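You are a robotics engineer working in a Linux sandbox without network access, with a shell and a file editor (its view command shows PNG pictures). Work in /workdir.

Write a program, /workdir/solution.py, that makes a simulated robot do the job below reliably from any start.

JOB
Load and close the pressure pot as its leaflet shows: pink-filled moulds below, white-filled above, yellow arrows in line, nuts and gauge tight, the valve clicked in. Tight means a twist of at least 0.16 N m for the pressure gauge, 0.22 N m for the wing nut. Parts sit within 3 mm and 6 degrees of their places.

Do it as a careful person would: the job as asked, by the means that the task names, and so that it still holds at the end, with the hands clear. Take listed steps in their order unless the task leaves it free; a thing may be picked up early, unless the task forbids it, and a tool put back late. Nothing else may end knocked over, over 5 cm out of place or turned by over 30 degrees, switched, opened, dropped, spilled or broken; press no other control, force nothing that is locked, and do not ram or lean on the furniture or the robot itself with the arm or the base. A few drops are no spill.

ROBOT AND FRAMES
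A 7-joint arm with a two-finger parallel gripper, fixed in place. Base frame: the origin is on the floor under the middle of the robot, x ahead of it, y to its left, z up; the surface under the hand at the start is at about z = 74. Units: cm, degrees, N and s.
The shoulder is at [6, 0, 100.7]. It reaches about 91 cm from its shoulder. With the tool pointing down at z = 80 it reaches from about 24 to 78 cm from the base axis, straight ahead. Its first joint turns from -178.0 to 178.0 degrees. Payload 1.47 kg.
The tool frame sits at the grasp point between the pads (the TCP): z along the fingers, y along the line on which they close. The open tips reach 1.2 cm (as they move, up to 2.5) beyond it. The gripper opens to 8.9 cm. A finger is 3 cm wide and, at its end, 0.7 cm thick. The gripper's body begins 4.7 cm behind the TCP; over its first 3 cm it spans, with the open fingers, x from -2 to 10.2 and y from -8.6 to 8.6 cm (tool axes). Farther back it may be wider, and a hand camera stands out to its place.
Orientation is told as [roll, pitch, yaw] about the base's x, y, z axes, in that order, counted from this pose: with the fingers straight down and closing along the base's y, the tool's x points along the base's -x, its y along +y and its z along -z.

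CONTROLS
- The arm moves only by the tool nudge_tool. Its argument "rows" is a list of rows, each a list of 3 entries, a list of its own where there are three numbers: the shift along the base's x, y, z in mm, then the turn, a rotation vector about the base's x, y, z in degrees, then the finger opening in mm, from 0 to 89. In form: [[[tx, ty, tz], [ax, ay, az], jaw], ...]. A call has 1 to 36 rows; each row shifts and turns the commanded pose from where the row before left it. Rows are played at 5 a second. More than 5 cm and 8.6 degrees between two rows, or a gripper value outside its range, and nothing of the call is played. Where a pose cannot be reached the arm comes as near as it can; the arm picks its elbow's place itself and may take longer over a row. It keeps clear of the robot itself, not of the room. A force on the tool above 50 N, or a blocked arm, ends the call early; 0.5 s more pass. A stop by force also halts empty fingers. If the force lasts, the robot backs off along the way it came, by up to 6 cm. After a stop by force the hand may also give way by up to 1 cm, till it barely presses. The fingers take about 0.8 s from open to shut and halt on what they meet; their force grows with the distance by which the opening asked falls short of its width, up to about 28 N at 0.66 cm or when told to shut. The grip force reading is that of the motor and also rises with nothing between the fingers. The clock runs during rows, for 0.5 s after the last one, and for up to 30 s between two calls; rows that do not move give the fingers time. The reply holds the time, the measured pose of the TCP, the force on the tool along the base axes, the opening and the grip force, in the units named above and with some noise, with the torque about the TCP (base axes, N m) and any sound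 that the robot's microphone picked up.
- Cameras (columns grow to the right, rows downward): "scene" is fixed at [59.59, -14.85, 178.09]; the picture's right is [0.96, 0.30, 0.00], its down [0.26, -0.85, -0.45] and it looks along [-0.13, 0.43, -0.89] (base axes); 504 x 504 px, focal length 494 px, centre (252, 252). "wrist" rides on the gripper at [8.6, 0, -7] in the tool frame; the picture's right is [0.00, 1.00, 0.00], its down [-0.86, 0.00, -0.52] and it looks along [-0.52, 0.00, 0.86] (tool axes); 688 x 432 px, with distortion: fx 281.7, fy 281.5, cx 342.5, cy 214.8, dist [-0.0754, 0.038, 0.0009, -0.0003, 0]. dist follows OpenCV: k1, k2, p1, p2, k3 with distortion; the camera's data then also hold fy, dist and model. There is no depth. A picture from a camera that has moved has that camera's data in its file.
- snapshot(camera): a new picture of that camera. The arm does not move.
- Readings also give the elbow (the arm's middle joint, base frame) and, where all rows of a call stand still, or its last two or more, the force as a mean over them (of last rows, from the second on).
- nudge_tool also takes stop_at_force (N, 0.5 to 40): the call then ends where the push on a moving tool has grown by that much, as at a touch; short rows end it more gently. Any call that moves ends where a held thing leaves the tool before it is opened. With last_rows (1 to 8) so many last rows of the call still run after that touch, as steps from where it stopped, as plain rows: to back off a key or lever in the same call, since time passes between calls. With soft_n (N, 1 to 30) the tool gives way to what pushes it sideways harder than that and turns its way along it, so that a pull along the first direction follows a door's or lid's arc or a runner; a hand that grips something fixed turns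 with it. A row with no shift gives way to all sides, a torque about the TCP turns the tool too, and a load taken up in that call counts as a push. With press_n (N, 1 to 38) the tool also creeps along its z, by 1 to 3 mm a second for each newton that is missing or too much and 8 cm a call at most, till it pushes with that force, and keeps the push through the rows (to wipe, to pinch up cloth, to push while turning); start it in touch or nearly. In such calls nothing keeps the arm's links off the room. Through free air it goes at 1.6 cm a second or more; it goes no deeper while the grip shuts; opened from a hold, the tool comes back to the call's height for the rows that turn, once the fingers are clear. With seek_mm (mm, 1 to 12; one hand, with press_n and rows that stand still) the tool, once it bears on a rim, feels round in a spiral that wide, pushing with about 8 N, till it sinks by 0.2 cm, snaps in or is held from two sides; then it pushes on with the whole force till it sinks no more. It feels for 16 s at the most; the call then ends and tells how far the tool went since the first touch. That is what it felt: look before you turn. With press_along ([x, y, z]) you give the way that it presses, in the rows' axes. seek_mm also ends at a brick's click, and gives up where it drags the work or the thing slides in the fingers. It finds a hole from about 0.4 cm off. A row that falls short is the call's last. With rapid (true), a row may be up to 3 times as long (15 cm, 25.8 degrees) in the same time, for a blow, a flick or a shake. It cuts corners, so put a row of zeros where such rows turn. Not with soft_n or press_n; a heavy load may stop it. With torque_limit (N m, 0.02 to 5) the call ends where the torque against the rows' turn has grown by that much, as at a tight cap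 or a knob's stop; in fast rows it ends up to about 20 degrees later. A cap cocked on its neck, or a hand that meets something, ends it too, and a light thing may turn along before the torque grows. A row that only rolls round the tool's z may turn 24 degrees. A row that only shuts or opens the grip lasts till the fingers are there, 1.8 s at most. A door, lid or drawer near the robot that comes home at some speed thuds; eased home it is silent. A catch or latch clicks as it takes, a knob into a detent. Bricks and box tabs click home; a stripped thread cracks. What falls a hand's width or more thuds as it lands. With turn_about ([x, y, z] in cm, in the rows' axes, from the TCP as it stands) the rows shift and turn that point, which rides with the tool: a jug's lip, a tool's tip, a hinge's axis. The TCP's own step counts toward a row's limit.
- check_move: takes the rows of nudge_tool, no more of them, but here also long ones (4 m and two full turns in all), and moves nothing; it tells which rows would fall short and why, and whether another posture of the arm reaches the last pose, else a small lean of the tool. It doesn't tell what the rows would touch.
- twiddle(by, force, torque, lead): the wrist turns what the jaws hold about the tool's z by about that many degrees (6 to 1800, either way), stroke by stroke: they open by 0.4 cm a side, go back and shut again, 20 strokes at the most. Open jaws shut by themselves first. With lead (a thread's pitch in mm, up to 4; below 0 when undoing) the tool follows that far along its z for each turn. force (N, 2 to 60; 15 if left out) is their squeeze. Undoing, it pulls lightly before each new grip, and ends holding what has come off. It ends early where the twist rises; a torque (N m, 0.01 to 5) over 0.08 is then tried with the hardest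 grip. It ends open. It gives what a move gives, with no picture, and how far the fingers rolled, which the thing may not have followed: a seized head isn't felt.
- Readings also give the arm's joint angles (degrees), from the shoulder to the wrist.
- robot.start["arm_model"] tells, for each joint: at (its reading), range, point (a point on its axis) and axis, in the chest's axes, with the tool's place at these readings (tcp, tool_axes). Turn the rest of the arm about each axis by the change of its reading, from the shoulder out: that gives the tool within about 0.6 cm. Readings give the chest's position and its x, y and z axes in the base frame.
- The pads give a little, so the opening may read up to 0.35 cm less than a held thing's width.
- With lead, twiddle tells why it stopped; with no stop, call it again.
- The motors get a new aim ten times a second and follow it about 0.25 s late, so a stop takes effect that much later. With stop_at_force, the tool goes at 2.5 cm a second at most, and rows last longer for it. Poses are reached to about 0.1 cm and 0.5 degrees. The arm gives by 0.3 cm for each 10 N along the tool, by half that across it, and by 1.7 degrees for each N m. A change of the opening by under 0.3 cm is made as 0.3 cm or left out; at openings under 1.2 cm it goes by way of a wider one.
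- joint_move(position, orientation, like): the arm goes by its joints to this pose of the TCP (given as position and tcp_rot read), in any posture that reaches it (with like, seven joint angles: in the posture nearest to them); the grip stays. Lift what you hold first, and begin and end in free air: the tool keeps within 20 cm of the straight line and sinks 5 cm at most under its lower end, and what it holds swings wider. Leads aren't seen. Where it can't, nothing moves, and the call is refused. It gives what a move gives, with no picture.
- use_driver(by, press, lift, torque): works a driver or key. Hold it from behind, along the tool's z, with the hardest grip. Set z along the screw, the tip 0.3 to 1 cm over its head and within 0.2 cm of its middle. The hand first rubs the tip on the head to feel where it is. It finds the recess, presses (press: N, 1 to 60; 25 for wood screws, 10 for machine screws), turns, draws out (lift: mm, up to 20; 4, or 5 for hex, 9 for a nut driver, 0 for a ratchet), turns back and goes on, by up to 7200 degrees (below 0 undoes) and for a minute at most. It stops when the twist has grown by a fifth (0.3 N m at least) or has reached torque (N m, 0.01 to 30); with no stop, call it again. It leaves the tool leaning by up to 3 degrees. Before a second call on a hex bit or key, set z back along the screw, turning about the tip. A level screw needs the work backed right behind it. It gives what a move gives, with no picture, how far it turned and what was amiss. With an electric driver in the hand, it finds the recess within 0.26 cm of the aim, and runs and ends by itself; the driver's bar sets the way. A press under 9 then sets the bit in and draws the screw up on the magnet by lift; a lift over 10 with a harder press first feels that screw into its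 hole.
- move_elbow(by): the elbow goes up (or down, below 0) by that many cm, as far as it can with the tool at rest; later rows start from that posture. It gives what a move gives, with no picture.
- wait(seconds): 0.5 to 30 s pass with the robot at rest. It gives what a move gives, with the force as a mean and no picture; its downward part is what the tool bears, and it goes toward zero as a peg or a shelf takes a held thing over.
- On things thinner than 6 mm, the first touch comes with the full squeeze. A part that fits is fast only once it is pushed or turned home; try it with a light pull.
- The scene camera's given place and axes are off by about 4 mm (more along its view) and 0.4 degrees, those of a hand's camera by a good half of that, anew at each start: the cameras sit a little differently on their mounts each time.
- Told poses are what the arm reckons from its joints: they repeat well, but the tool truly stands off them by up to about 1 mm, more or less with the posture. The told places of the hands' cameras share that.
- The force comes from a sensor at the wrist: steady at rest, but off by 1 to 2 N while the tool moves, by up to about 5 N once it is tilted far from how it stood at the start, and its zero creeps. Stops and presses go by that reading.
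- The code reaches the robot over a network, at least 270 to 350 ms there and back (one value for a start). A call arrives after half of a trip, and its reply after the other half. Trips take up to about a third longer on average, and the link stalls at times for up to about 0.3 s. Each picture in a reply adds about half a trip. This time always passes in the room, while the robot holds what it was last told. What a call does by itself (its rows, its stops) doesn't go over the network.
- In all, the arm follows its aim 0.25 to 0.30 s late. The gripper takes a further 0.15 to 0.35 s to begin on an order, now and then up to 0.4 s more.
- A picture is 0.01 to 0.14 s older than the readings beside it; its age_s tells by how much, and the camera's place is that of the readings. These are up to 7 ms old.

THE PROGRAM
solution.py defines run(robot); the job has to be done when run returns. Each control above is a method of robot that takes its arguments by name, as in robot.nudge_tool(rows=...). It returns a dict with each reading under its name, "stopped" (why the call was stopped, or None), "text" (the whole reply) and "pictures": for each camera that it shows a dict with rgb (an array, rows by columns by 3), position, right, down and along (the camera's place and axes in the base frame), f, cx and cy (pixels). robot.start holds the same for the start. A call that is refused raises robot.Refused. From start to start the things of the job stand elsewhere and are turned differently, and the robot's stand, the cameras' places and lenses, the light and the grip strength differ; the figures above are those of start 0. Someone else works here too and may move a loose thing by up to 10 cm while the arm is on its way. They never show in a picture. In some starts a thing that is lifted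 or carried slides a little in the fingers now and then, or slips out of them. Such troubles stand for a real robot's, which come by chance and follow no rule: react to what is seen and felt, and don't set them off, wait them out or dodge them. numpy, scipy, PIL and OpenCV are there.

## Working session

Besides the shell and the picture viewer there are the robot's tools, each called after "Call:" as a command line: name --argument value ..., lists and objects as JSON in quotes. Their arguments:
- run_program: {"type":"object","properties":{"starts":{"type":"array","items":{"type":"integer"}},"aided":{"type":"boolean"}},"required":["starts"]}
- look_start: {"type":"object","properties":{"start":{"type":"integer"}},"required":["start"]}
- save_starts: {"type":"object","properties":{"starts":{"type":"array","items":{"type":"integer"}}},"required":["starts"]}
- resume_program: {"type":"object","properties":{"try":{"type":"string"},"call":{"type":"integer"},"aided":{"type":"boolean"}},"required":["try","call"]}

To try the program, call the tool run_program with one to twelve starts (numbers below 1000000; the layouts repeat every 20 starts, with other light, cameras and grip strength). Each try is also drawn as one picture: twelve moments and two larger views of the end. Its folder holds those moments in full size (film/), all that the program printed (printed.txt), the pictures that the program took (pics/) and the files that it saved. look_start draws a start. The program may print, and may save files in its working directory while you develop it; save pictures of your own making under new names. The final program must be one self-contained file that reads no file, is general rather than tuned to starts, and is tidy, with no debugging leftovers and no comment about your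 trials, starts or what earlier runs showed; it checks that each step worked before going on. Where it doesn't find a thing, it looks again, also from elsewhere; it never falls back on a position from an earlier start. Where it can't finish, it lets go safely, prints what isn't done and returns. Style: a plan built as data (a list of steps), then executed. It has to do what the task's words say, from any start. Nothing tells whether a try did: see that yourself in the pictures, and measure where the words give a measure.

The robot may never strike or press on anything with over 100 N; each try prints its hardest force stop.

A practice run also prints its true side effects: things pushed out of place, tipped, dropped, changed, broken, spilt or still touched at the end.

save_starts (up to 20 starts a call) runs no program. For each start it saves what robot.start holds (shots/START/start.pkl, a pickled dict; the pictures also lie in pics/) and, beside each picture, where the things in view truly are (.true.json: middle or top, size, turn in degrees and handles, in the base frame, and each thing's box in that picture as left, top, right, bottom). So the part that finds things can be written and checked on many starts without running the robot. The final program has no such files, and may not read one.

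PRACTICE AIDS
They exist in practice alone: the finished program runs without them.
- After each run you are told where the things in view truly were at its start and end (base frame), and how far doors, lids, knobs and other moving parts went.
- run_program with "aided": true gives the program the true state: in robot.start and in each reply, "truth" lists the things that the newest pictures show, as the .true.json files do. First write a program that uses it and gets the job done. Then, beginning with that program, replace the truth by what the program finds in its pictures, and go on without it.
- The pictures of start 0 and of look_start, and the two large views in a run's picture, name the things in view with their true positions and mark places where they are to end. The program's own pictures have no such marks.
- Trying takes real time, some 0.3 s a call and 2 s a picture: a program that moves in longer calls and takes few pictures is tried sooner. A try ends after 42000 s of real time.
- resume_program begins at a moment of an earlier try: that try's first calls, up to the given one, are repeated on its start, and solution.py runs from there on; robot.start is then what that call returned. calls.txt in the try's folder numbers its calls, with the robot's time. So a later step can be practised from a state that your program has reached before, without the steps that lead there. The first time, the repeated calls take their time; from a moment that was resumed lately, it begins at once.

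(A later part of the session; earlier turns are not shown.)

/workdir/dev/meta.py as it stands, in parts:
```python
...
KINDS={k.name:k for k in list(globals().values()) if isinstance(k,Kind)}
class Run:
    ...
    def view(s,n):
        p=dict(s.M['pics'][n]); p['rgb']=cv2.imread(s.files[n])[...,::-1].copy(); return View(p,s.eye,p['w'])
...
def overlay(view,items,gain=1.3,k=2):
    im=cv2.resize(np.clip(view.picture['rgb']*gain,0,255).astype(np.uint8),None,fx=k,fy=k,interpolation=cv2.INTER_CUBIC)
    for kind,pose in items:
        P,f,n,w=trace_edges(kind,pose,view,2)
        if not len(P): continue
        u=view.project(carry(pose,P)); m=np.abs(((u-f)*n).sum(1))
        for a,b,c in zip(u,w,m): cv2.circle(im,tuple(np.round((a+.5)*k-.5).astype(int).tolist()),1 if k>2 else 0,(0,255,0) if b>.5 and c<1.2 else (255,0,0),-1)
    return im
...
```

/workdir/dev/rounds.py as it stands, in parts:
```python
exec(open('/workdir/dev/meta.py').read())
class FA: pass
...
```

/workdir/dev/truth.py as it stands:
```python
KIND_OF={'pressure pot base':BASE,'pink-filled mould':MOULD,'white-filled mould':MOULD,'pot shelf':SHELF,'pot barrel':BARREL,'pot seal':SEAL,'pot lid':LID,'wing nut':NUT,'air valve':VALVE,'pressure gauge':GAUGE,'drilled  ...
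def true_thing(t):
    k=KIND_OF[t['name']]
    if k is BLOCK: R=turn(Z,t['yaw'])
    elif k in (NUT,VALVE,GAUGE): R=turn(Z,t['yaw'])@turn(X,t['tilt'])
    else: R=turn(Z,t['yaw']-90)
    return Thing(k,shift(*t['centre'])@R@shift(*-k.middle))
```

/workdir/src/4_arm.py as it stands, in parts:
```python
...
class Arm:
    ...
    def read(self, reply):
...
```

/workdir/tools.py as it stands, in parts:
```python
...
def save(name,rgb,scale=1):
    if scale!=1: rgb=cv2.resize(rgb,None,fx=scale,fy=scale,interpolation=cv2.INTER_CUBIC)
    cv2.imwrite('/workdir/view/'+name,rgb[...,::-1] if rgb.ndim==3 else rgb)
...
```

View /workdir/view/a.png

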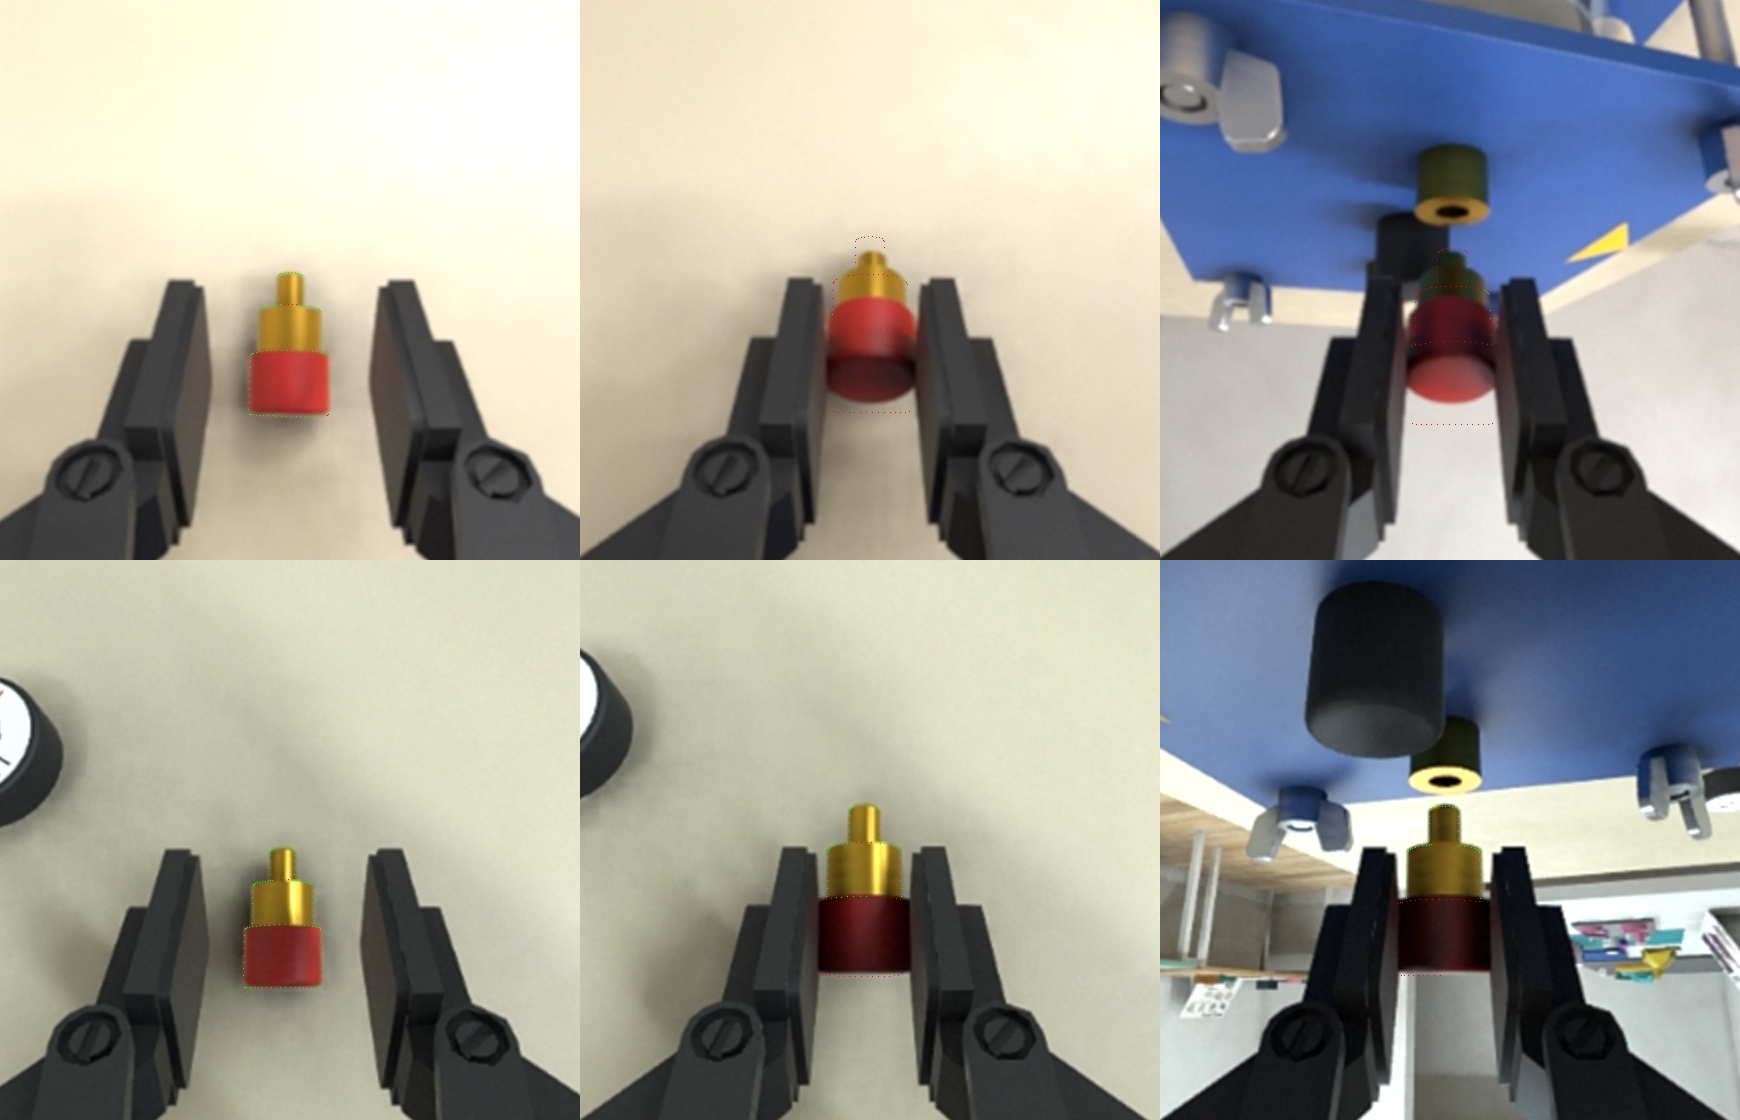

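```bash
cd /workdir && cat src/5_vision.py
```

```text
# ---------------------------------------------------------------- seeing

# Each colour as (low, high, softness) of log red/green, log blue/green and log brightness, counted from the table's.
COLOURS = {
    'table': ((-0.008, 0.015, 0.012), (-0.025, 0.02, 0.025), (-0.9, 0.5, 0.2)),
    'steel': ((-0.09, -0.03, 0.02), (0.085, 0.19, 0.03), (-0.9, 0.7, 0.2)),
    'glass': ((-0.08, -0.028, 0.01), (-0.02, 0.045, 0.015), (-0.5, 0.5, 0.2)),
    'white': ((-0.09, 0.0, 0.03), (0.08, 0.2, 0.03), (-0.1, 1.0, 0.15)),
    'grey': ((-0.11, -0.04, 0.04), (0.1, 0.2, 0.04), (-0.6, 0.6, 0.2)),
    'black': ((-0.2, 0.05, 0.06), (0.0, 0.3, 0.08), (-4.0, -0.8, 0.3)),
    'blue': ((-0.6, -0.2, 0.05), (0.38, 0.8, 0.08), (-1.5, 0.4, 0.2)),
    'magenta': ((0.4, 1.4, 0.15), (0.6, 1.6, 0.15), (-1.6, 0.4, 0.2)),
    'fill': ((-0.08, 0.36, 0.06), (0.08, 0.36, 0.05), (-0.3, 1.0, 0.2)),
    'pink': ((0.17, 0.4, 0.06), (0.18, 0.36, 0.06), (-0.4, 0.6, 0.2)),
    'red': ((0.5, 1.4, 0.15), (-0.2, 0.12, 0.08), (-1.6, 0.3, 0.2)),
    'yellow': ((0.0, 0.18, 0.08), (-1.5, -0.4, 0.15), (-0.6, 0.5, 0.2)),
    'brass': ((0.0, 0.3, 0.1), (-1.3, -0.35, 0.12), (-1.6, 0.5, 0.2)),
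    'wood': ((0.14, 0.24, 0.03), (-0.32, -0.15, 0.04), (-1.1, 0.0, 0.2)),
}
# Each edge channel as weights of red, green and blue, scaled so that a clear edge is a step of about 1.
# Shiny metal may be lighter or darker than its surroundings, so any step in either of two channels counts there.
CHANNELS = {
    'blue': [(-3, 0, 3)], 'yellow': [(1.5, 1.5, -3)], 'magenta': [(1.5, -3, 1.5)], 'green': [(-1, 2, -1)],
    'red': [(3, -3, 0)], 'dark': [(-1, -1, -1)], 'light': [(1, 1, 1)], 'paper': [(-10, 0, 10)],
    'glass': [(-30, 25, 5)], 'wood': [(5, 0, -5)], 'shiny': [(0.8, 0.8, 0.8), (-7, 0, 7)],
}


def tones(rgb):
    level = np.log(cv2.GaussianBlur(rgb.astype(np.float32), (0, 0), 0.9) + 8)
    return np.dstack([level[..., 0] - level[..., 1], level[..., 2] - level[..., 1], np.log(np.exp(level).mean(2))])


def table_tone(pictures):
    """The commonest bright colour in the pictures, which is the table's."""
    pixels = np.vstack([tones(picture['rgb'])[:260:2, ::2].reshape(-1, 3) for picture in pictures])
    pixels = pixels[pixels[:, 2] > np.median(pixels[:, 2]) - 0.5]
    counts, reds, blues = np.histogram2d(pixels[:, 0], pixels[:, 1], 200, [(-0.4, 0.6), (-0.7, 0.3)])
    red, blue = np.unravel_index(cv2.GaussianBlur(counts, (0, 0), 1.5).argmax(), counts.shape)
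    return np.median(pixels[length(pixels[:, :2] - [reds[red], blues[blue]]) < 0.025], 0)


class Eye:
    """What is learnt about the wrist camera: the table's colour in it, and how far it sits off its told place."""

    def __init__(self, pictures):
        self.table_tone = table_tone(pictures)
        tint = np.exp([self.table_tone[0], 0, self.table_tone[1]])
        self.table_rgb = (tint / tint.mean() * np.exp(self.table_tone[2]) - 8).astype(np.float32)
        self.mount = np.eye(4)


class View:
    """One picture of the wrist camera."""

    def __init__(self, picture, eye, opening):
        self.picture, self.eye, self.cache = picture, eye, {}
        self.told = shift(*picture['position'])
        axes = np.transpose([picture['right'], picture['down'], picture['along']])
        self.told[:3, :3] = Rotation.from_matrix(axes).as_matrix()
        self.tones = tones(picture['rgb']) - eye.table_tone
        self.open = np.pad(np.ones(np.subtract(self.tones.shape[:2], 6), np.float32), 3)
        self.hide(finger_solids(opening) + BODY[:1], inverse(CAMERA @ eye.mount))

    @property
    def camera(self):
        return self.told @ self.eye.mount

    def pixels(self, local):
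        """Where points given in the camera's axes show in the picture."""
        lens = self.picture
        k1, k2, p1, p2, k3 = lens['dist']
        depth = np.maximum(local[..., 2], 0.01)
        x, y = np.clip(local[..., 0] / depth, -3, 3), np.clip(local[..., 1] / depth, -3, 3)
        r = x * x + y * y
        gain = 1 + r * (k1 + r * (k2 + r * k3))
        return np.stack([lens['cx'] + lens['f'] * (x * gain + 2 * p1 * x * y + p2 * (r + 2 * x * x)),
                         lens['cy'] + lens['fy'] * (y * gain + 2 * p2 * x * y + p1 * (r + 2 * y * y))], -1)

    def project(self, points):
        return self.pixels(carry(inverse(self.camera), points))

    def hide(self, solids, pose):
        """Leaves out the pixels that the solids cover; the pose is given in the camera's axes."""
        covered = np.zeros(self.open.shape, np.uint8)
        for piece in (piece for solid in solids if solid.colour != 'glass' for piece in solid.convex_pieces()):
            corners = self.pixels(carry(pose, piece))
            cv2.fillConvexPoly(covered, cv2.convexHull(np.clip(corners, -2000, 2000).astype(np.int32)), 1)
        self.open = self.open * (1 - cv2.dilate(covered, np.ones((5, 5))))

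    def without(self, things):
        view = copy(self)
        for thing in things:
            view.hide(thing.kind.solids, inverse(self.camera) @ thing.pose)
        return view

    def remember(self, key, layer):
        """Keeps a layer made from the picture, with the last few others."""
        self.cache[key] = layer
        if len(self.cache) > 7:
            del self.cache[next(iter(self.cache))]

    def likeness(self, colour):
        if colour not in self.cache:
            low, high, softness = np.float32(COLOURS[colour]).T
            excess = np.maximum(np.maximum(low - self.tones, self.tones - high), 0) / softness
            self.remember(colour, np.exp(-0.5 * np.einsum('ijk,ijk->ij', excess, excess)).astype(np.float32))
        return self.cache[colour]

    def share(self, colour, points):
        """How well the points have the colour; None if most of them are hidden."""
        at = self.project(points).T[::-1]
        shown = map_coordinates(self.open, at, order=0)
        if shown.mean() < 0.5:
            return None
        return np.average(map_coordinates(self.likeness(colour), at, order=1), weights=shown)

    def steps(self, name, lines):
        """The steps of a channel along bundles of lines in the picture, each across 2.5 pixels."""
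        if (name,) not in self.cache:
            layers = [self.picture['rgb'] / self.eye.table_rgb @ np.float32(weights) for weights in CHANNELS[name]]
            blur = 1.5 if name == 'glass' else 0.7
            self.remember((name,), [cv2.GaussianBlur(layer, (0, 0), blur) for layer in layers])
        profiles = np.array([map_coordinates(layer, np.moveaxis(lines, -1, 0)[::-1], order=1, mode='nearest').mean(2)
                             for layer in self.cache[name,]])
        steps = profiles[..., :-10] - profiles[..., 10:]
        return steps[0] if len(steps) == 1 else np.linalg.norm(steps, axis=0)


@lru_cache(None)
def top_marks(kind, rest):
    """What a resting thing shows from above: for each colour, the points that have it."""
    cell = 0.1 if kind.radius < 5 else 0.2
    solids = [solid for solid in kind.solids if solid.colour]
    skins = [carry(kind.lies[rest] @ shift(*-kind.middle * [1, 1, 0]), solid.skin(0.7 * cell)) for solid in solids]
    points, owner = np.vstack(skins), np.repeat(np.arange(len(skins)), [len(skin) for skin in skins])
    order = np.argsort(points[:, 2], kind='stable')
    half = int((np.abs(points[:, :2]).max() + 2) / cell)
    rows, columns = np.transpose(np.round(points[order, :2] / cell).astype(int) + half)
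    top, height = np.full((2 * half + 1,) * 2, -1), np.zeros((2 * half + 1,) * 2)
    top[rows, columns], height[rows, columns] = owner[order], points[order, 2]
    gap, nearest = distance_transform_edt(~binary_fill_holes(top >= 0), cell, return_indices=True)
    names = np.where(top >= 0, np.array([solid.colour for solid in solids])[top], '')
    names = np.where((gap > 0.2) & (gap < 0.7 + kind.radius / 15), 'table', names)
    height = height[tuple(nearest)]
    spots = np.dstack([(np.indices(top.shape).transpose(1, 2, 0) - half) * cell, height])
    return {name: spots[(names == name) & (height < 8)] for name in np.unique(names) if name}


class TopMap:
    """Several views laid over each other as a map seen from above, for any colour and height."""

    def __init__(self, views, low, high, cell):
        self.views, self.low, self.cell = views, np.array(low[:2], float), cell
        axes = [np.arange(a, b, cell) for a, b in zip(low[:2], high[:2])]
        self.spots = np.stack(np.meshgrid(*axes, indexing='ij'), -1)
        self.pixels, self.layers = {}, {}

    def layer(self, colour, height):
        if height not in self.pixels:
            points = np.dstack([self.spots, np.full(self.spots.shape[:2], TABLE + height)])
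            self.pixels[height] = [view.project(points.reshape(-1, 3)).reshape(self.spots.shape).astype(np.float32)
                                   for view in self.views]
        if (colour, height) not in self.layers:
            pairs = list(zip(self.views, self.pixels[height]))
            seen = sum(cv2.remap(view.open, at, None, cv2.INTER_LINEAR) for view, at in pairs)
            alike = sum(cv2.remap(view.likeness(colour) * view.open, at, None, cv2.INTER_LINEAR) for view, at in pairs)
            self.layers[colour, height] = (alike + 0.002) / (seen + 0.01)
        return self.layers[colour, height]

    def share(self, colour, points):
        """For each spot of the map, how well the points have the colour if they are put there."""
        half = int(np.abs(points[:, :2]).max() / self.cell) + 1
        index = np.round(points[:, :2] / self.cell).astype(int) + half
        spacing = 0.4 if np.ptp(points[:, 2]) < 3 else 2.0
        levels = np.round(points[:, 2] / spacing) * spacing
        total = 0
        for level in np.unique(levels):
            kernel = np.zeros((2 * half + 1,) * 2, np.float32)
            np.add.at(kernel, tuple(index[levels == level].T), 1 / len(points))
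            layer = self.layer(colour, round(level, 1))
            total = total + cv2.filter2D(layer, -1, kernel, borderType=cv2.BORDER_CONSTANT)
        return total

    def search(self, kind, rest, count=1, floor=0.0, yaws=None):
        """The best places for a kind of thing in one of its rests, `floor` over the table, as (score, pose)."""
        lie = kind.lies[rest]
        if yaws is None:
            period = kind.period if lie[2, 2] > 0.9 else 360
            step = np.clip(150 * self.cell / kind.radius, 3, 15)
            yaws = np.linspace(0, period, int(period / step) + 1, endpoint=False)
        moves = shift(z=floor) @ turn(Z, yaws)
        best, choice = np.zeros(self.spots.shape[:2], np.float32), np.zeros(self.spots.shape[:2], int)
        for index, move in enumerate(moves):
            shares = [self.share(colour, carry(move, points)) for colour, points in top_marks(kind, rest).items()
                      if colour != 'table' or floor == 0]
            score = np.exp(np.mean(np.log(np.maximum(shares, 0) + 0.01), 0))
            choice[score > best], best = index, np.maximum(best, score)
        found = []
        for _ in range(count):
            spot = np.unravel_index(best.argmax(), best.shape)
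            pose = shift(*self.spots[spot], TABLE) @ moves[choice[spot]] @ lie @ shift(*-kind.middle * [1, 1, 0])
            found.append((float(best[spot]), pose))
            best[length(self.spots - self.spots[spot]) < 2.5 + kind.radius / 4] = 0
        return found


@lru_cache(None)
def aspects(kind):
    """What a kind shows from all round: the directions, its colours, and for each direction
    points (from its middle), their colours and the area in view."""
    chance = np.random.default_rng(0)
    turns = Rotation.random(400, random_state=0).as_matrix()
    solids = [solid for solid in kind.solids if solid.colour]
    colours, cell = sorted({solid.colour for solid in solids}), kind.radius / 20
    skins = [solid.skin(0.7 * cell) - kind.middle for solid in solids]
    points = np.vstack(skins)
    colour = np.repeat([colours.index(solid.colour) for solid in solids], [len(skin) for skin in skins])
    picks, areas = [], []
    for axes in turns:
        across, up, depth = (points @ axes).T
        order = np.argsort(-depth - 1.5 * cell * (np.bincount(colour)[colour] < len(points) / 4))
        cells = np.round(across / cell) + 100 * np.round(up / cell)
        shown = order[np.unique(cells[order], return_index=True)[1]]
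        weights = 1 / np.sqrt(np.bincount(colour[shown])[colour[shown]] + 10)
        picks.append(chance.choice(shown, 64, len(shown) < 64, weights / weights.sum()))
        areas.append(len(shown))
    return turns[:, :, 2], colours, points[np.array(picks)], colour[np.array(picks)], areas / np.mean(areas)


def colour_layers(kind, view, blur):
    """For each of a kind's colours, how much each pixel speaks for or against it. Glass shows over bare table only."""
    against = view.likeness('table') if kind is BARREL else 0.3
    return np.array([cv2.GaussianBlur((view.likeness(colour) - against) * view.open, (0, 0), blur)
                     for colour in aspects(kind)[1]])


def colour_match(kind, poses, views, layers):
    """How well each pose of a kind's middle explains the views by its colours."""
    directions, _, points, colours, areas = aspects(kind)
    matches = []
    for view, layer in zip(views, layers):
        relative = inverse(view.camera) @ poses
        aspect = ((-place_of(relative)[:, None] @ relative[:, :3, :3])[:, 0] @ directions.T).argmax(1)
        columns, rows = np.moveaxis(view.pixels(carry(relative, points[aspect])) + 0.5, -1, 0).astype(int)
        alike = layer[colours[aspect], np.clip(rows, 0, layer.shape[1] - 1), np.clip(columns, 0, layer.shape[2] - 1)]
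        matches.append(alike.mean(1) * np.sqrt(areas[aspect] * 25 / length(place_of(relative))))
    return np.mean(matches, 0) + np.min(matches, 0)


def search_askew(kind, views, middle, span):
    """The likeliest poses of a thing that may lie any way round and on top of others.

    A swarm of random poses climbs toward those that put the kind's colours right in all views.
    """
    chance, count, steepest = np.random.default_rng(0), 30000, 95 if kind.radius > 5 else 180
    angles = chance.uniform(0, (360, steepest, 360), (count, 3))
    places = chance.uniform(np.r_[middle[:2] - span, TABLE], np.r_[middle[:2] + span, TABLE + 13], (count, 3))
    poses = shift(*places.T) @ turn(Z, angles[:, 0]) @ turn(X, angles[:, 1]) @ turn(Z, angles[:, 2])
    for keep, spread in ((400, 1.0), (200, 0.7), (100, 0.45), (50, 0.3), (24, 0.2), (12, 0.1)):
        layers = [colour_layers(kind, view, spread * (3 + kind.radius / 2)) for view in views]

        def scores(poses):
            possible = (angle_between(poses[:, :3, 2], Z) <= steepest) & (poses[:, 2, 3] > TABLE)
            batches = np.array_split(poses, len(poses) // 2000 + 1)
            matches = [colour_match(kind, batch, views, layers) for batch in batches]
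            return np.where(possible, np.concatenate(matches), -9)

        poses = poses[np.argsort(-scores(poses))[:keep]]
        for _ in range(5):
            steps = spread * chance.normal(size=(3200 // keep, keep, 6)) * chance.random((3200 // keep, keep, 1))
            steps[0] = 0
            moves = shift(*np.moveaxis(steps[..., :3], -1, 0) * (0.4 + kind.radius / 6))
            tried = moves @ poses @ spin(40 * steps[..., 3:])
            poses = tried[scores(tried.reshape(-1, 4, 4)).reshape(-1, keep).argmax(0), np.arange(keep)]
    return poses @ shift(*-kind.middle)


Fit = namedtuple('Fit', 'pose support samples')
Edges = namedtuple('Edges', 'points tangents face_a face_b outward channel')


def solid_edges(solid, spacing):
    """Groups of (points, tangent, one face's normal, the other's, outward direction) along a solid's edges."""
    for line, sign in ((solid.outline, 1), (solid.hole, -1)):
        if line is None:
            continue
        normals = np.c_[sign * outward_normals(line), np.zeros(len(line))]
        flat, side = along_outline(line, spacing)
        top, bottom = at_height(flat, solid.z1), at_height(flat, solid.z0)
        wall, run = normals[side], np.cross(Z, normals[side])
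        if solid.flat or solid.edge == 'shiny':
            yield top, run, Z, 0 * Z, wall
        if solid.edge == 'shiny':
            yield bottom, run, -Z, 0 * Z, wall
        elif sign < 0 and not solid.flat:
            yield top, run, -wall, 0 * Z, wall
            yield bottom, run, wall, 0 * Z, wall
        if sign > 0 and not solid.flat:
            yield top, run, Z, wall, wall + Z
            yield bottom, run, -Z, wall, wall - Z
            before = np.roll(normals, 1, 0)
            for z in np.arange(solid.z0 + 0.15, solid.z1 - 0.1, spacing):
                yield at_height(line, z), Z, before, normals, before + normals


@lru_cache(None)
def edges_of(kind):
    """Samples of a kind's edges. One shows as an outline where just one of its two faces looks at the camera."""
    pieces = []
    for solid in (solid for solid in kind.solids if solid.edge):
        for points, *directions in solid_edges(solid, min(0.6, kind.radius / 12)):
            directions = [np.broadcast_to(d, points.shape) @ solid.frame[:3, :3].T for d in directions]
            points = carry(solid.frame, points)
            bare = np.ones(len(points), bool)
            for other in (other for other in kind.solids if other is not solid and other.colour == solid.colour):
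                beside = carry(inverse(other.frame), points + 0.08 * unit(directions[-1]))
                bare &= ~(other.covers(beside[:, :2]) & (beside[:, 2] > other.z0) & (beside[:, 2] < other.z1))
            pieces.append([field[bare] for field in (points, *directions, np.full(len(points), solid.edge))])
    return Edges(*map(np.concatenate, zip(*pieces)))


def trace_edges(kind, pose, view, reach):
    """Looks for each outline sample within `reach` pixels of where the pose puts it.

    Gives the samples, where they were found, the normals of the search and the steps in brightness.
    """
    edges = edges_of(kind)
    camera = place_of(inverse(pose) @ view.camera)
    sight = camera - edges.points
    shown = np.flatnonzero((np.sum(sight * edges.face_a, 1) > 0) != (np.sum(sight * edges.face_b, 1) > 0))
    for solid in (solid for solid in kind.solids if solid.colour and not solid.ring and solid.z1 - solid.z0 > 0.25):
        shown = shown[~solid.blocks(edges.points[shown], camera)]
    at = view.project(carry(pose, edges.points[shown]))
    free = map_coordinates(view.open, at.T[::-1], order=0) > 0
    shown, at = shown[free], at[free]
    along = unit(view.project(carry(pose, edges.points[shown] + 0.01 * edges.tangents[shown])) - at)
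    normals = along[:, ::-1] * [1, -1]
    outward = view.project(carry(pose, edges.points[shown] + 0.01 * edges.outward[shown])) - at
    normals *= np.sign(np.sum(outward * normals, 1))[:, None]
    offsets = np.arange(-reach - 1.5, reach + 1.51, 0.25)
    lines = (at[:, None, None] + offsets[:, None, None] * normals[:, None, None]
             + np.array([-1.2, 0, 1.2])[:, None] * along[:, None, None])
    offsets = offsets[5:-5]
    steps = np.zeros((len(shown), len(offsets)))
    for name in np.unique(edges.channel[shown]):
        steps[edges.channel[shown] == name] = view.steps(name, lines[edges.channel[shown] == name])
    peak = (steps * (1 - 0.3 * (offsets / reach) ** 2)).argmax(1) if len(shown) else np.zeros(0, int)
    near = np.exp(-0.5 * ((offsets - offsets[peak, None]) / 1.0) ** 2) * np.maximum(steps, 1e-6) ** 4
    found = at + (near @ offsets / near.sum(1))[:, None] * normals
    strength = np.where((peak > 0) & (peak < len(offsets) - 1), steps[np.arange(len(shown)), peak], 0)
    return edges.points[shown], found, normals, np.clip((strength - 0.1) / 0.3, 0, 1)


ON_TABLE = (1.0, 1.0, 0.0, 0.0, 0.0, 10.0)
FREE = (1.0, 1.0, 1.0, 8.0, 8.0, 10.0)
MOUNT_PLAY = (0.3, 0.3, 0.3, 0.3, 0.3, 0.3)


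def fit_resting(kind, pose, views, scale=1.0, **options):
    """Fits a thing that rests on a level surface. A flat nut may have rolled, which is left out of its pose."""
    play = scale * np.array(ON_TABLE)
    if kind is not NUT:
        return fit_edges(kind, pose, views, play, **options)
    flat = abs(pose[2, 2]) < 0.2
    pivot = shift(*carry(pose, kind.middle[None])[0]) @ turn(Z, heading(pose[:3, 2]))
    starts = [pivot @ turn(Z, yaw * scale) @ inverse(pivot) @ pose @ turn(Z, roll)
              for yaw, roll in zip(*grid((0, -12, 12), (0, -17, 17) if flat else (0,)))]
    best = max((fit_edges(kind, start, views, play + [0, 0, 0, 4 * flat, 0, 0], pivot, **options) for start in starts),
               key=lambda fit: fit.support)
    return best._replace(pose=unrolled(best.pose, 180)) if flat else best


def fit_edges(kind, pose, views, play=ON_TABLE, pivot=None, reaches=(7, 4, 2.5, 2), calibrate=False):
    """Moves the pose till the kind's outlines lie on those in the views.

    `play` tells how far it may shift and turn along the axes of `pivot`; with `calibrate` the camera's mount
    is fitted too. Gives the pose, the share of the outline that the views confirm, and the samples in view.
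    """
    pivot = shift(*carry(pose, kind.middle[None])[0]) if pivot is None else pivot
    eye, start = views[0].eye, inverse(pivot) @ pose
    scales = np.r_[play, MOUNT_PLAY if calibrate else ()]
    values = np.zeros(len(scales))

    def apply(values):
        if calibrate:
            eye.mount = small_move(values[6:] * scales[6:])
        return pivot @ small_move(values[:6] * scales[:6]) @ start

    def misses(values, traces):
        pose = apply(values)
        return np.concatenate([np.sum((view.project(carry(pose, points)) - found) * normals, 1)
                               for view, (points, found, normals, _) in zip(views, traces)])

    for reach in reaches:
        traces = [trace_edges(kind, apply(values), view, reach) for view in views]
        trust = np.concatenate([trace[3] for trace in traces])
        if len(trust) < 8:
            return Fit(pose, 0.0, 0)
        now = misses(values, traces)
        slopes = np.transpose([misses(values + 0.01 * probe, traces) - now for probe in np.eye(len(values))]) / 0.01
        change = np.zeros(len(values))
        for spread in np.geomspace(reach / 2, max(reach / 6, 0.5), 6):
            weights = trust / (1 + ((now + slopes @ change) / spread) ** 2)
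            weighted = slopes.T * weights
            change = -np.linalg.solve(weighted @ slopes + 2 * np.eye(len(values)), weighted @ now + 2 * values)
        values = values + change
    support = np.mean(trust * (np.abs(misses(values, traces)) < 1.2))
    return Fit(apply(values), float(support), len(trust))
```

```bash
cd /workdir && grep -E "sight (valve|gauge|shelf|seal|mould|wing nut|lid|barrel) \[[0-9]+\] s0\.([0-2][0-9]|3[0-4])" runs/03[0-6]_*/log.txt | cut -c1-150; cat dev/shim.py | head -120
```

```text
runs/031_start505/log.txt:  fit#63 sight lid [240] s0.12 n245 d(-0.01 0.02 -0.01) (-0.2 -0.2 0.2) err(0.05 -0.12 0.44 3.27)
runs/033_start608/log.txt:  fit#9 sight mould [49] s0.30 n146 d(-0.01 -0.08 0.01) (-0.7 0.3 0.0) 
runs/033_start608/log.txt:  fit#18 sight mould [77] s0.29 n146 d(0.08 0.04 -0.01) (0.6 -0.7 0.2) 
runs/033_start692/log.txt:  fit#141 sight gauge [1193] s0.28 n105 d(0.03 -0.00 -0.00) (-0.3 -0.4 -0.0) 
runs/033_start713/log.txt:  fit#10 sight mould [70] s0.29 n149 d(0.13 -0.09 0.02) (-0.4 -0.7 -0.2) 
runs/035_start776/log.txt:  fit#134 sight valve [1039] s0.32 n88 d(0.11 -0.09 -0.14) (-0.3 -0.7 -0.1) 
runs/035_start797/log.txt:  fit#49 sight seal [212] s0.29 n182 d(0.10 0.03 -0.05) (0.8 -3.2 -0.3) 
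runs/035_start880/log.txt:  fit#170 sight valve [1162] s0.19 n89 d(0.01 -0.01 -0.01) (-0.2 -0.2 0.0) 
runs/036_start917/log.txt:  fit#20 sight mould [78] s0.34 n147 d(-0.04 0.02 0.01) (0.2 0.8 -0.1) 
runs/036_start917/log.txt:  fit#27 sight shelf [109] s0.17 n331 d(0.06 -0.06 -0.01) (1.0 1.9 0.2) 
runs/036_start917/log.txt:  fit#53 sight seal [216] s0.09 n176 d(-0.01 0.06 0.03) (1.8 0.1 0.2) 
runs/036_start938/log.txt:  fit#7 sight mould [45] s0.25 n144 d(-0.03 0.02 0.00) (-0.3 0.3 -0.0) 
runs/036_start938/log.txt:  fit#165 sight valve [1152] s0.16 n87 d(0.01 -0.01 0.01) (0.1 0.1 -0.0) 
runs/036_start938/log.txt:  fit#166 sight valve [1159] s0.08 n87 d(-0.02 0.02 0.02) (0.4 0.5 -0.0) 
runs/036_start938/log.txt:  fit#228 sight gauge [1257] s0.02 n102 d(0.00 -0.00 0.00) (0.1 0.3 0.0) 


# ================= dev shim
import pickle, time, traceback, sys
_L=open('log.txt','w'); _M=dict(pics={},fits=[],states={},calls={}); _S=dict(n=CALL0,t=0,truth=[],job=None,depth=0,troubles=[])
_KINDS={k.name:k for k in globals().values() if isinstance(k,Kind)}
_SEATS=[BASE_SEAT,*LOWER_TRAYS,SHELF_SEAT,*UPPER_TRAYS,BARREL_SEAT,SEAL_SEAT,LID_SEAT,*NUT_SEATS,VALVE_PORT,GAUGE_PORT,VALVE_HOME]
def _f(a,d=2): return '('+' '.join('%.*f'%(d,x) for x in np.ravel(a))+')'
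def _log(*a): print(*a,file=_L); _L.flush()
class _Proxy:
    def __init__(s,robot): s.r=robot; s.Refused=robot.Refused; s.start=dict(robot.start)
    def __getattr__(s,name):
        def call(**k):
            try: o=getattr(s.r,name)(**k)
            except s.r.Refused as e: _log('   REFUSED',name,str(e)[:300]); raise
            _S['n']+=1; n=_S['n']; _S['t']=o.get('t',_S['t'])
            if name=='snapshot':
                p=o['pictures'][k['camera']]; p['n']=n; _S['truth']=o.get('truth',[]); a=_S['job'].arm
                _M['pics'][n]=dict({x:y for x,y in p.items() if x!='rgb'},truth=_S['truth'],tool=a.pose,w=a.width,position=p['position']-a.excess*Z)
            else:
                _M['calls'][n]=(name,k,{x:y for x,y in o.items() if x not in('pictures','truth')})
                ex={x:y for x,y in k.items() if x not in('rows','position','orientation','like','press_along')}
                r=k.get('rows'); tx=[l for l in o['text'].split('\n') if any(w in l for w in('heard','left the','sank','felt','short'))]
                _log('   c%d %.0fs'%(n,_S['t']),name[:5],*(['%dr'%len(r),_f(np.sum([x[0] for x in r],0),1),'%.0f°'%length(np.sum([x[1] for x in r],0)),'j%.0f'%r[-1][2]] if r else []),ex or '','>',_f(o['position']),'F'+_f(o['ft_force'],1),'Tz%.2f'%o['ft_torque'][2],'w%.2f'%o['grip_width'],str(o['stopped'] or '')[:70],' | '.join(tx)[:250])
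            return o
        return call
def _err(kind,pose):
    c=[true_thing(t) for t in _S['truth'] if t['name'] in KIND_OF and KIND_OF[t['name']].name==kind.name]
    if not c: return None
    m=Thing(kind,pose).middle; o=min(c,key=lambda o:length(o.middle-m))
    return np.r_[m-o.middle,wrapped(heading(pose[:3,0])-heading(o.pose[:3,0]),kind.period) if kind.period else 0]
def _hook(fn):
  def w(kind,pose,views,*a,**k):
    f=fn(kind,pose,views,*a,**k); who=sys._getframe(1).f_code.co_name
    
    if who not in('<listcomp>','<genexpr>','settle','fit_resting'):
        e=_err(kind,f.pose); d=f.pose@inverse(pose); job=_S['job']
        _M['fits'].append(dict(who=who,kind=kind.name,pose=pose,pics=[v.picture['n'] for v in views],args=a,fit=tuple(f),err=e,mount=views[0].eye.mount,things=_things(job),step=_S.get('step')))
        if who!='gone' or f.support<.3: _log('  fit#%d'%(len(_M['fits'])-1),who,kind.name,[v.picture['n'] for v in views],'s%.2f n%d'%(f.support,f.samples),'d'+_f(Thing(kind,f.pose).middle-Thing(kind,pose).middle),_f(rotation_vector(d),1),'' if e is None else 'err'+_f(e))
    return f
  return w
fit_edges=_hook(fit_edges); fit_resting=_hook(fit_resting)
def _things(job): return [(t.kind.name,t.pose,None if t.seat is None else _SEATS.index(t.seat),t.pinkness) for t in job.scene.things]
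def _trace(cls,name,show=lambda a,r:''):
    fn=getattr(cls,name)
    def w(*a,**k):
        _log(' >',name,*[x.kind.name for x in a if hasattr(x,'kind')]); r=fn(*a,**k); s=show(a,r)
        if s: _log(' =',name,s)
        return r
    setattr(cls,name,w)
def _tilt(p): return '%.0f'%angle_between(p[:3,2],-Z)
_trace(Scene,'locate',lambda a,r:_f(a[1].middle)+' pink%.2f err'%a[1].pinkness+_f(_err(a[1].kind,a[1].pose) if _err(a[1].kind,a[1].pose) is not None else []))
_trace(Scene,'search_table',lambda a,r:'missing '+str([t.kind.name for t in r]))
for _n in('next_carry','relocation'): _trace(Planner,_n,lambda a,r:'w%.1f final%d tilt %s>%s'%(r.grip.width,r.final,_tilt(a[1].pose@r.grip.pose),_tilt(r.goal@r.grip.pose)))
for _n in('set_down','fit_in','let_go','draw_in'): _trace(Hand,_n)
_sg=Hand.sight
def _sg2(s):
    b=s.first_hold; v=_sg(s)
    if s.first_hold is not b: _log('  SLID',_f(place_of(s.first_hold-b)),'err',_f(_err(s.thing.kind,s.thing.pose) if _err(s.thing.kind,s.thing.pose) is not None else []))
    return v
Hand.sight=_sg2
_trace(Hand,'pick',lambda a,r:'' if r else '!! MOVED')
_trace(Mover,'touch',lambda a,r:'%.3f tilt %s'%(r,_tilt(a[1]))); _trace(Hand,'lower',lambda a,r:'%.2f'%r); _trace(Hand,'feel_in',lambda a,r:'%s %.2f'%(r,a[0].thing.pose[2,3]-a[1][2,3]))
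for _n in('screw','press_valve'): _trace(Fastener,_n,lambda a,r:'%s %.0f'%(r,a[1].turned))
_trace(Fastener,'stroke',lambda a,r:'%.0f° T%.2f'%(r[0]-a[2],r[1]))
def _tn(t):
    c=[x for x in _S['truth'] if KIND_OF.get(x['name']) and KIND_OF[x['name']].name==t.kind.name]
    if not c: return ''
    x=min(c,key=lambda x:length(np.array(x['centre'])-t.middle)); return ' true %s yaw%.0f tilt%.0f'%(_f(x['centre'],1),x['yaw'],x['tilt'])
_trace(Fastener,'sight_nut',lambda a,r:'%s z%.2f yaw%.0f err'%(r,a[1].middle[2],heading(a[1].pose[:3,0]))+_f(_err(NUT,a[1].pose) if _err(NUT,a[1].pose) is not None else [])+_tn(a[1]))
_trace(Fastener,'fork',lambda a,r:'lean %s arc %.0f..%.0f'%(_tilt(r.tool_at(0.)),r.first,r.last)); _trace(Fastener,'clamp',lambda a,r:'tilt %s arc %.0f..%.0f'%(_tilt(r.tool_at(0.)),r.first,r.last))
_trace(Scene,'inspect',lambda a,r:'s%.2f tilt%.1f'%(r.support,angle_between(r.pose[:3,2],Z))); _trace(Scene,'find_pot'); _trace(Scene,'search_round',lambda a,r:'%s %s tilt%.0f fallen%d'%(r,_f(a[1].middle),angle_between(a[1].pose[:3,2],Z),a[1].fallen)+_tn(a[1]))
_trace(Job,'confirm',lambda a,r:'off'+_f(Thing(r.kind,_M['fits'][-1]['fit'][0]).middle-r.middle))
_trace(Hand,'put_back'); _trace(Hand,'held_fast',lambda a,r:'FAST' if r else '')
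_sr=Scene.search_round
def _sr2(s,thing,middle):
    n=_S['n']; pre=_things(_S['job']); r=_sr(s,thing,middle); _M.setdefault('rounds',[]).append(dict(i=s.things.index(thing),middle=middle,things=pre,pics=[k for k in _M['pics'] if k>n],found=r,pose=thing.pose)); return r
Scene.search_round=_sr2
_init=Trouble.__init__
def _ti(s,*a): _init(s,*a); _log('!! TROUBLE',*a); _S['troubles'].append('%d:%s'%(_S.get('step',-1),str(a[0])[:60]))
Trouble.__init__=_ti
_perform=perform
def perform(robot,job,step):
    i=[k for k,s in enumerate(PLAN) if s is step][0]; _S['step']=i; _S['job']=job; sc=job.scene
    if STATE and i<STATE['step']: return None
    if STATE and i==STATE['step']:
        for t,(k,p,s,pk) in zip(sc.things,STATE['things']): t.pose,t.seat,t.pinkness=None if p is None else np.array(p),None if s is None else _SEATS[s],pk
        sc.eye=Eye.__new__(Eye); sc.eye.__dict__.update({k:np.array(v,np.float32 if k=='table_rgb' else float) for k,v in STATE['eye'].items()}); sc.table=np.array(STATE['table'],np.float32); job.arm.aim=np.array(STATE['aim']); job.arm.jaw=STATE['jaw']; job.arm.excess=STATE.get('excess',0.); job.arm.pose=raised(job.arm.pose,-job.arm.excess); [setattr(sc.things[int(k)],'turned',v) for k,v in STATE['turned'].items()]
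    if sc.eye: _M['states'][i]=dict(step=i,call=_S['n'],things=_things(job),eye=dict(sc.eye.__dict__),table=sc.table,aim=job.arm.aim,jaw=job.arm.jaw,excess=job.arm.excess,turned={k:t.turned for k,t in enumerate(sc.things)},start=_S['start'])
    if i>LAST: return 'dev stop'
    _log('STEP',i,step.text,'call',_S['n'],'t%.0f cpu%.0f mb%d'%(_S['t'],time.process_time(),__import__('resource').getrusage(0).ru_maxrss>>10))
    return _perform(robot,job,step)
_run=run
def run(robot):
    p=_Proxy(robot); keys=('arm_model','chest position','chest axes')
    if STATE: p.start.update(STATE['start'])
    _S['start']={k:p.start[k] for k in keys}
    import io,contextlib; out=io.StringIO()
    try:
        with contextlib.redirect_stdout(out): _run(p)
    except Exception: _log(traceback.format_exc()); print(traceback.format_exc()[-600:])
    finally:
        if _S['job'] and _S['job'].scene.eye: _M['eye']=dict(_S['job'].scene.eye.__dict__); _M['end']=_things(_S['job'])
        pickle.dump(_M,open('meta.pkl','wb')); _log(out.getvalue()); print(out.getvalue()[:70].strip(),_S['troubles'][:14])
```

```bash
cd /workdir && cat > /tmp/a.py <<'E'
exec(open('/workdir/dev/meta.py').read())
def full(name,i,j=0):
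    R=Run(name); f=R.fits[i]; v=R.view(f['pics'][j]); v.eye.mount=f['mount']
    im=cv2.resize(overlay(v,[(KINDS[f['kind']],f['fit'][0])],1.3,2)[100:800,300:1080],None,fx=.55,fy=.55,interpolation=cv2.INTER_AREA); cv2.putText(im,'%s %d'%(name,i),(3,14),0,.5,(255,0,0),1); return im
L=[('033_start692',141),('035_start776',134),('035_start880',170),('036_start938',228),('036_start917',27),('036_start917',53),('036_start938',7),('035_start797',49)]
ims=[full(*a) for a in L]
T.save('a.png',np.vstack([np.hstack(ims[:4]),np.hstack(ims[4:])]))
E
cat /tmp/a.py | dev/v; grep -A14 "fit#170 sight" runs/035_start880/log.txt | cut -c1-200;  grep -B12 -A14 "fit#228 sight" runs/036_start938/log.txt | cut -c1-200; grep -A4 "fit#27 sight\|fit#53 sight" runs/036_start917/log.txt | cut -c1-200
```

```text
  fit#170 sight valve [1162] s0.19 n89 d(0.01 -0.01 -0.01) (-0.2 -0.2 0.0) 
  SLID (0.19 0.00 0.47) err ()
  fit#171 track_pot lid [1162] s0.78 n195 d(-0.00 -0.09 0.00) (0.0 0.0 0.2) 
   c1163 2248s nudge 2r (-0.3 -0.7 5.8) 1° j0 {'stop_at_force': 6} > (45.48 50.73 90.43) F(0.2 -0.3 -0.4) Tz0.00 w2.16  
  fit#172 sight valve [1164] s0.71 n91 d(-0.01 0.02 0.02) (0.2 0.1 -0.0) 
  fit#173 track_pot lid [1164] s0.80 n203 d(-0.01 0.03 0.00) (0.0 0.0 -0.0) 
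 > lower
   c1165 2250s nudge 3r (-0.1 0.0 -6.3) 0° j0 {'stop_at_force': 4} > (45.52 50.75 89.80) F(0.1 -0.2 -0.3) Tz0.01 w2.16  
   c1166 2252s nudge 9r (-0.5 -0.2 -13.5) 0° j0 {'stop_at_force': 4} > (45.39 50.82 89.30) F(-0.2 0.1 0.2) Tz-0.02 w2.16 stopped in row 7: the force on the tool changed by as much as was aske 
 = lower 0.40
 > feel_in
   c1167 2267s nudge 5r (0.0 0.0 0.0) 0° j0 {'press_n': 8, 'seek_mm': 3} > (45.39 50.70 88.76) F(0.4 2.1 0.8) Tz-0.02 w2.16 stopped in row 5: it sank and bears again, or is held from two sides;  stopp
 = feel_in True -0.12
 > let_go
   c1168 2268s nudge 1r (0.0 0.0 0.0) 0° j36  > (45.39 50.69 88.74) F(0.1 -0.1 0.4) Tz0.02 w3.53  
  fit#226 pick gauge [1247] s0.69 n160 d(0.07 -0.11 0.00) (0.0 0.0 -0.1) 
   c1248 2412s nudge 1r (-0.0 0.4 -7.1) 0° j54  > (55.28 24.56 81.18) F(0.6 0.1 -0.3) Tz0.00 w5.41  
   c1249 2414s nudge 7r (-0.0 -0.7 -19.0) 0° j54 {'stop_at_force': 6} > (55.29 24.45 79.22) F(0.5 -0.1 -0.1) Tz0.00 w5.41  
   c1250 2416s nudge 1r (0.0 0.0 0.0) 0° j0  > (55.28 24.45 79.25) F(0.3 0.1 0.1) Tz0.00 w4.13  
   c1251 2418s wait {'seconds': 0.5} > (55.28 24.45 79.25) F(0.3 -0.1 0.0) Tz0.00 w4.13  
 > held_fast
   c1252 2420s nudge 6r (0.0 0.0 20.0) 0° j0 {'stop_at_force': 4} > (55.32 24.45 81.26) F(0.5 0.0 -1.0) Tz0.00 w4.13  
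 > fit_in gauge
  fit#227 sight gauge [1253] s0.50 n102 d(0.04 -0.11 -0.03) (-0.2 -0.1 -0.0) 
   c1254 2422s nudge 7r (0.0 0.0 126.6) 0° j0  > (55.24 24.44 93.92) F(0.4 0.1 -0.9) Tz0.00 w4.13  
   c1255 2427s joint  > (40.38 42.39 93.98) F(0.6 -0.2 -1.1) Tz0.00 w4.08  
   c1256 2430s nudge 3r (0.0 0.0 -37.5) 0° j0 {'stop_at_force': 12} > (40.36 42.41 90.17) F(0.1 0.2 -0.8) Tz0.00 w4.08  
  fit#228 sight gauge [1257] s0.02 n102 d(0.00 -0.00 0.00) (0.1 0.3 0.0) 
  SLID (-0.05 -0.04 0.77) err ()
  fit#229 track_pot lid [1257] s0.95 n86 d(-0.02 -0.01 0.00) (0.0 0.0 0.2) 
   c1258 2432s nudge 2r (-0.9 0.7 7.7) 1° j0 {'stop_at_force': 6} > (40.30 42.52 91.03) F(0.3 -0.1 -1.0) Tz0.00 w4.08  
  fit#230 sight gauge [1259] s0.73 n110 d(-0.01 -0.01 0.00) (-0.1 0.0 -0.0) 
  fit#231 track_pot lid [1259] s0.95 n95 d(-0.01 -0.00 0.00) (0.0 0.0 -0.0) 
 > lower
   c1260 2434s nudge 3r (-0.2 -0.4 -6.9) 0° j0 {'stop_at_force': 4} > (40.28 42.43 90.30) F(0.5 0.0 -1.0) Tz0.00 w4.08  
   c1261 2436s nudge 9r (-0.0 0.5 -12.1) 0° j0 {'stop_at_force': 4} > (40.35 42.46 89.76) F(1.3 -0.8 -1.4) Tz0.00 w4.08 stopped in row 7: the force on the tool changed by as much as was aske 
 = lower 0.22
 > feel_in
   c1262 2453s nudge 5r (0.0 0.0 0.0) 0° j0 {'press_n': 8, 'seek_mm': 3} > (40.36 42.43 89.30) F(4.1 -7.7 6.0) Tz-0.03 w4.08  
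 = feel_in False -0.24
 > held_fast
   c1263 2455s nudge 5r (0.0 0.0 16.4) 0° j0 {'stop_at_force': 4} > (40.36 42.42 89.30) F(1.6 -0.4 -0.5) Tz0.04 w4.08 stopped in row 2: the force on the tool changed by as much as was aske 
  fit#27 sight shelf [109] s0.17 n331 d(0.06 -0.06 -0.01) (1.0 1.9 0.2) 
  SLID (0.08 -0.09 0.81) err ()
  fit#28 track_pot base [109] s0.96 n76 d(-0.05 0.05 0.00) (0.0 0.0 -0.0) 
   c110 242s nudge 2r (-0.6 0.2 7.2) 2° j0 {'stop_at_force': 6} > (55.96 18.99 83.81) F(-0.3 0.2 -1.3) Tz-0.01 w1.27  
  fit#29 sight shelf [111] s0.75 n349 d(0.02 -0.01 -0.02) (-0.2 -0.0 -0.0) 
--
  fit#53 sight seal [216] s0.09 n176 d(-0.01 0.06 0.03) (1.8 0.1 0.2) 
  SLID (0.73 0.04 0.48) err ()
 > draw_in
 > draw_in
   c217 456s nudge 7r (-15.2 -25.9 110.5) 0° j0  > (43.58 64.21 89.76) F(-0.3 0.2 -0.6) Tz-0.02 w1.32  
```

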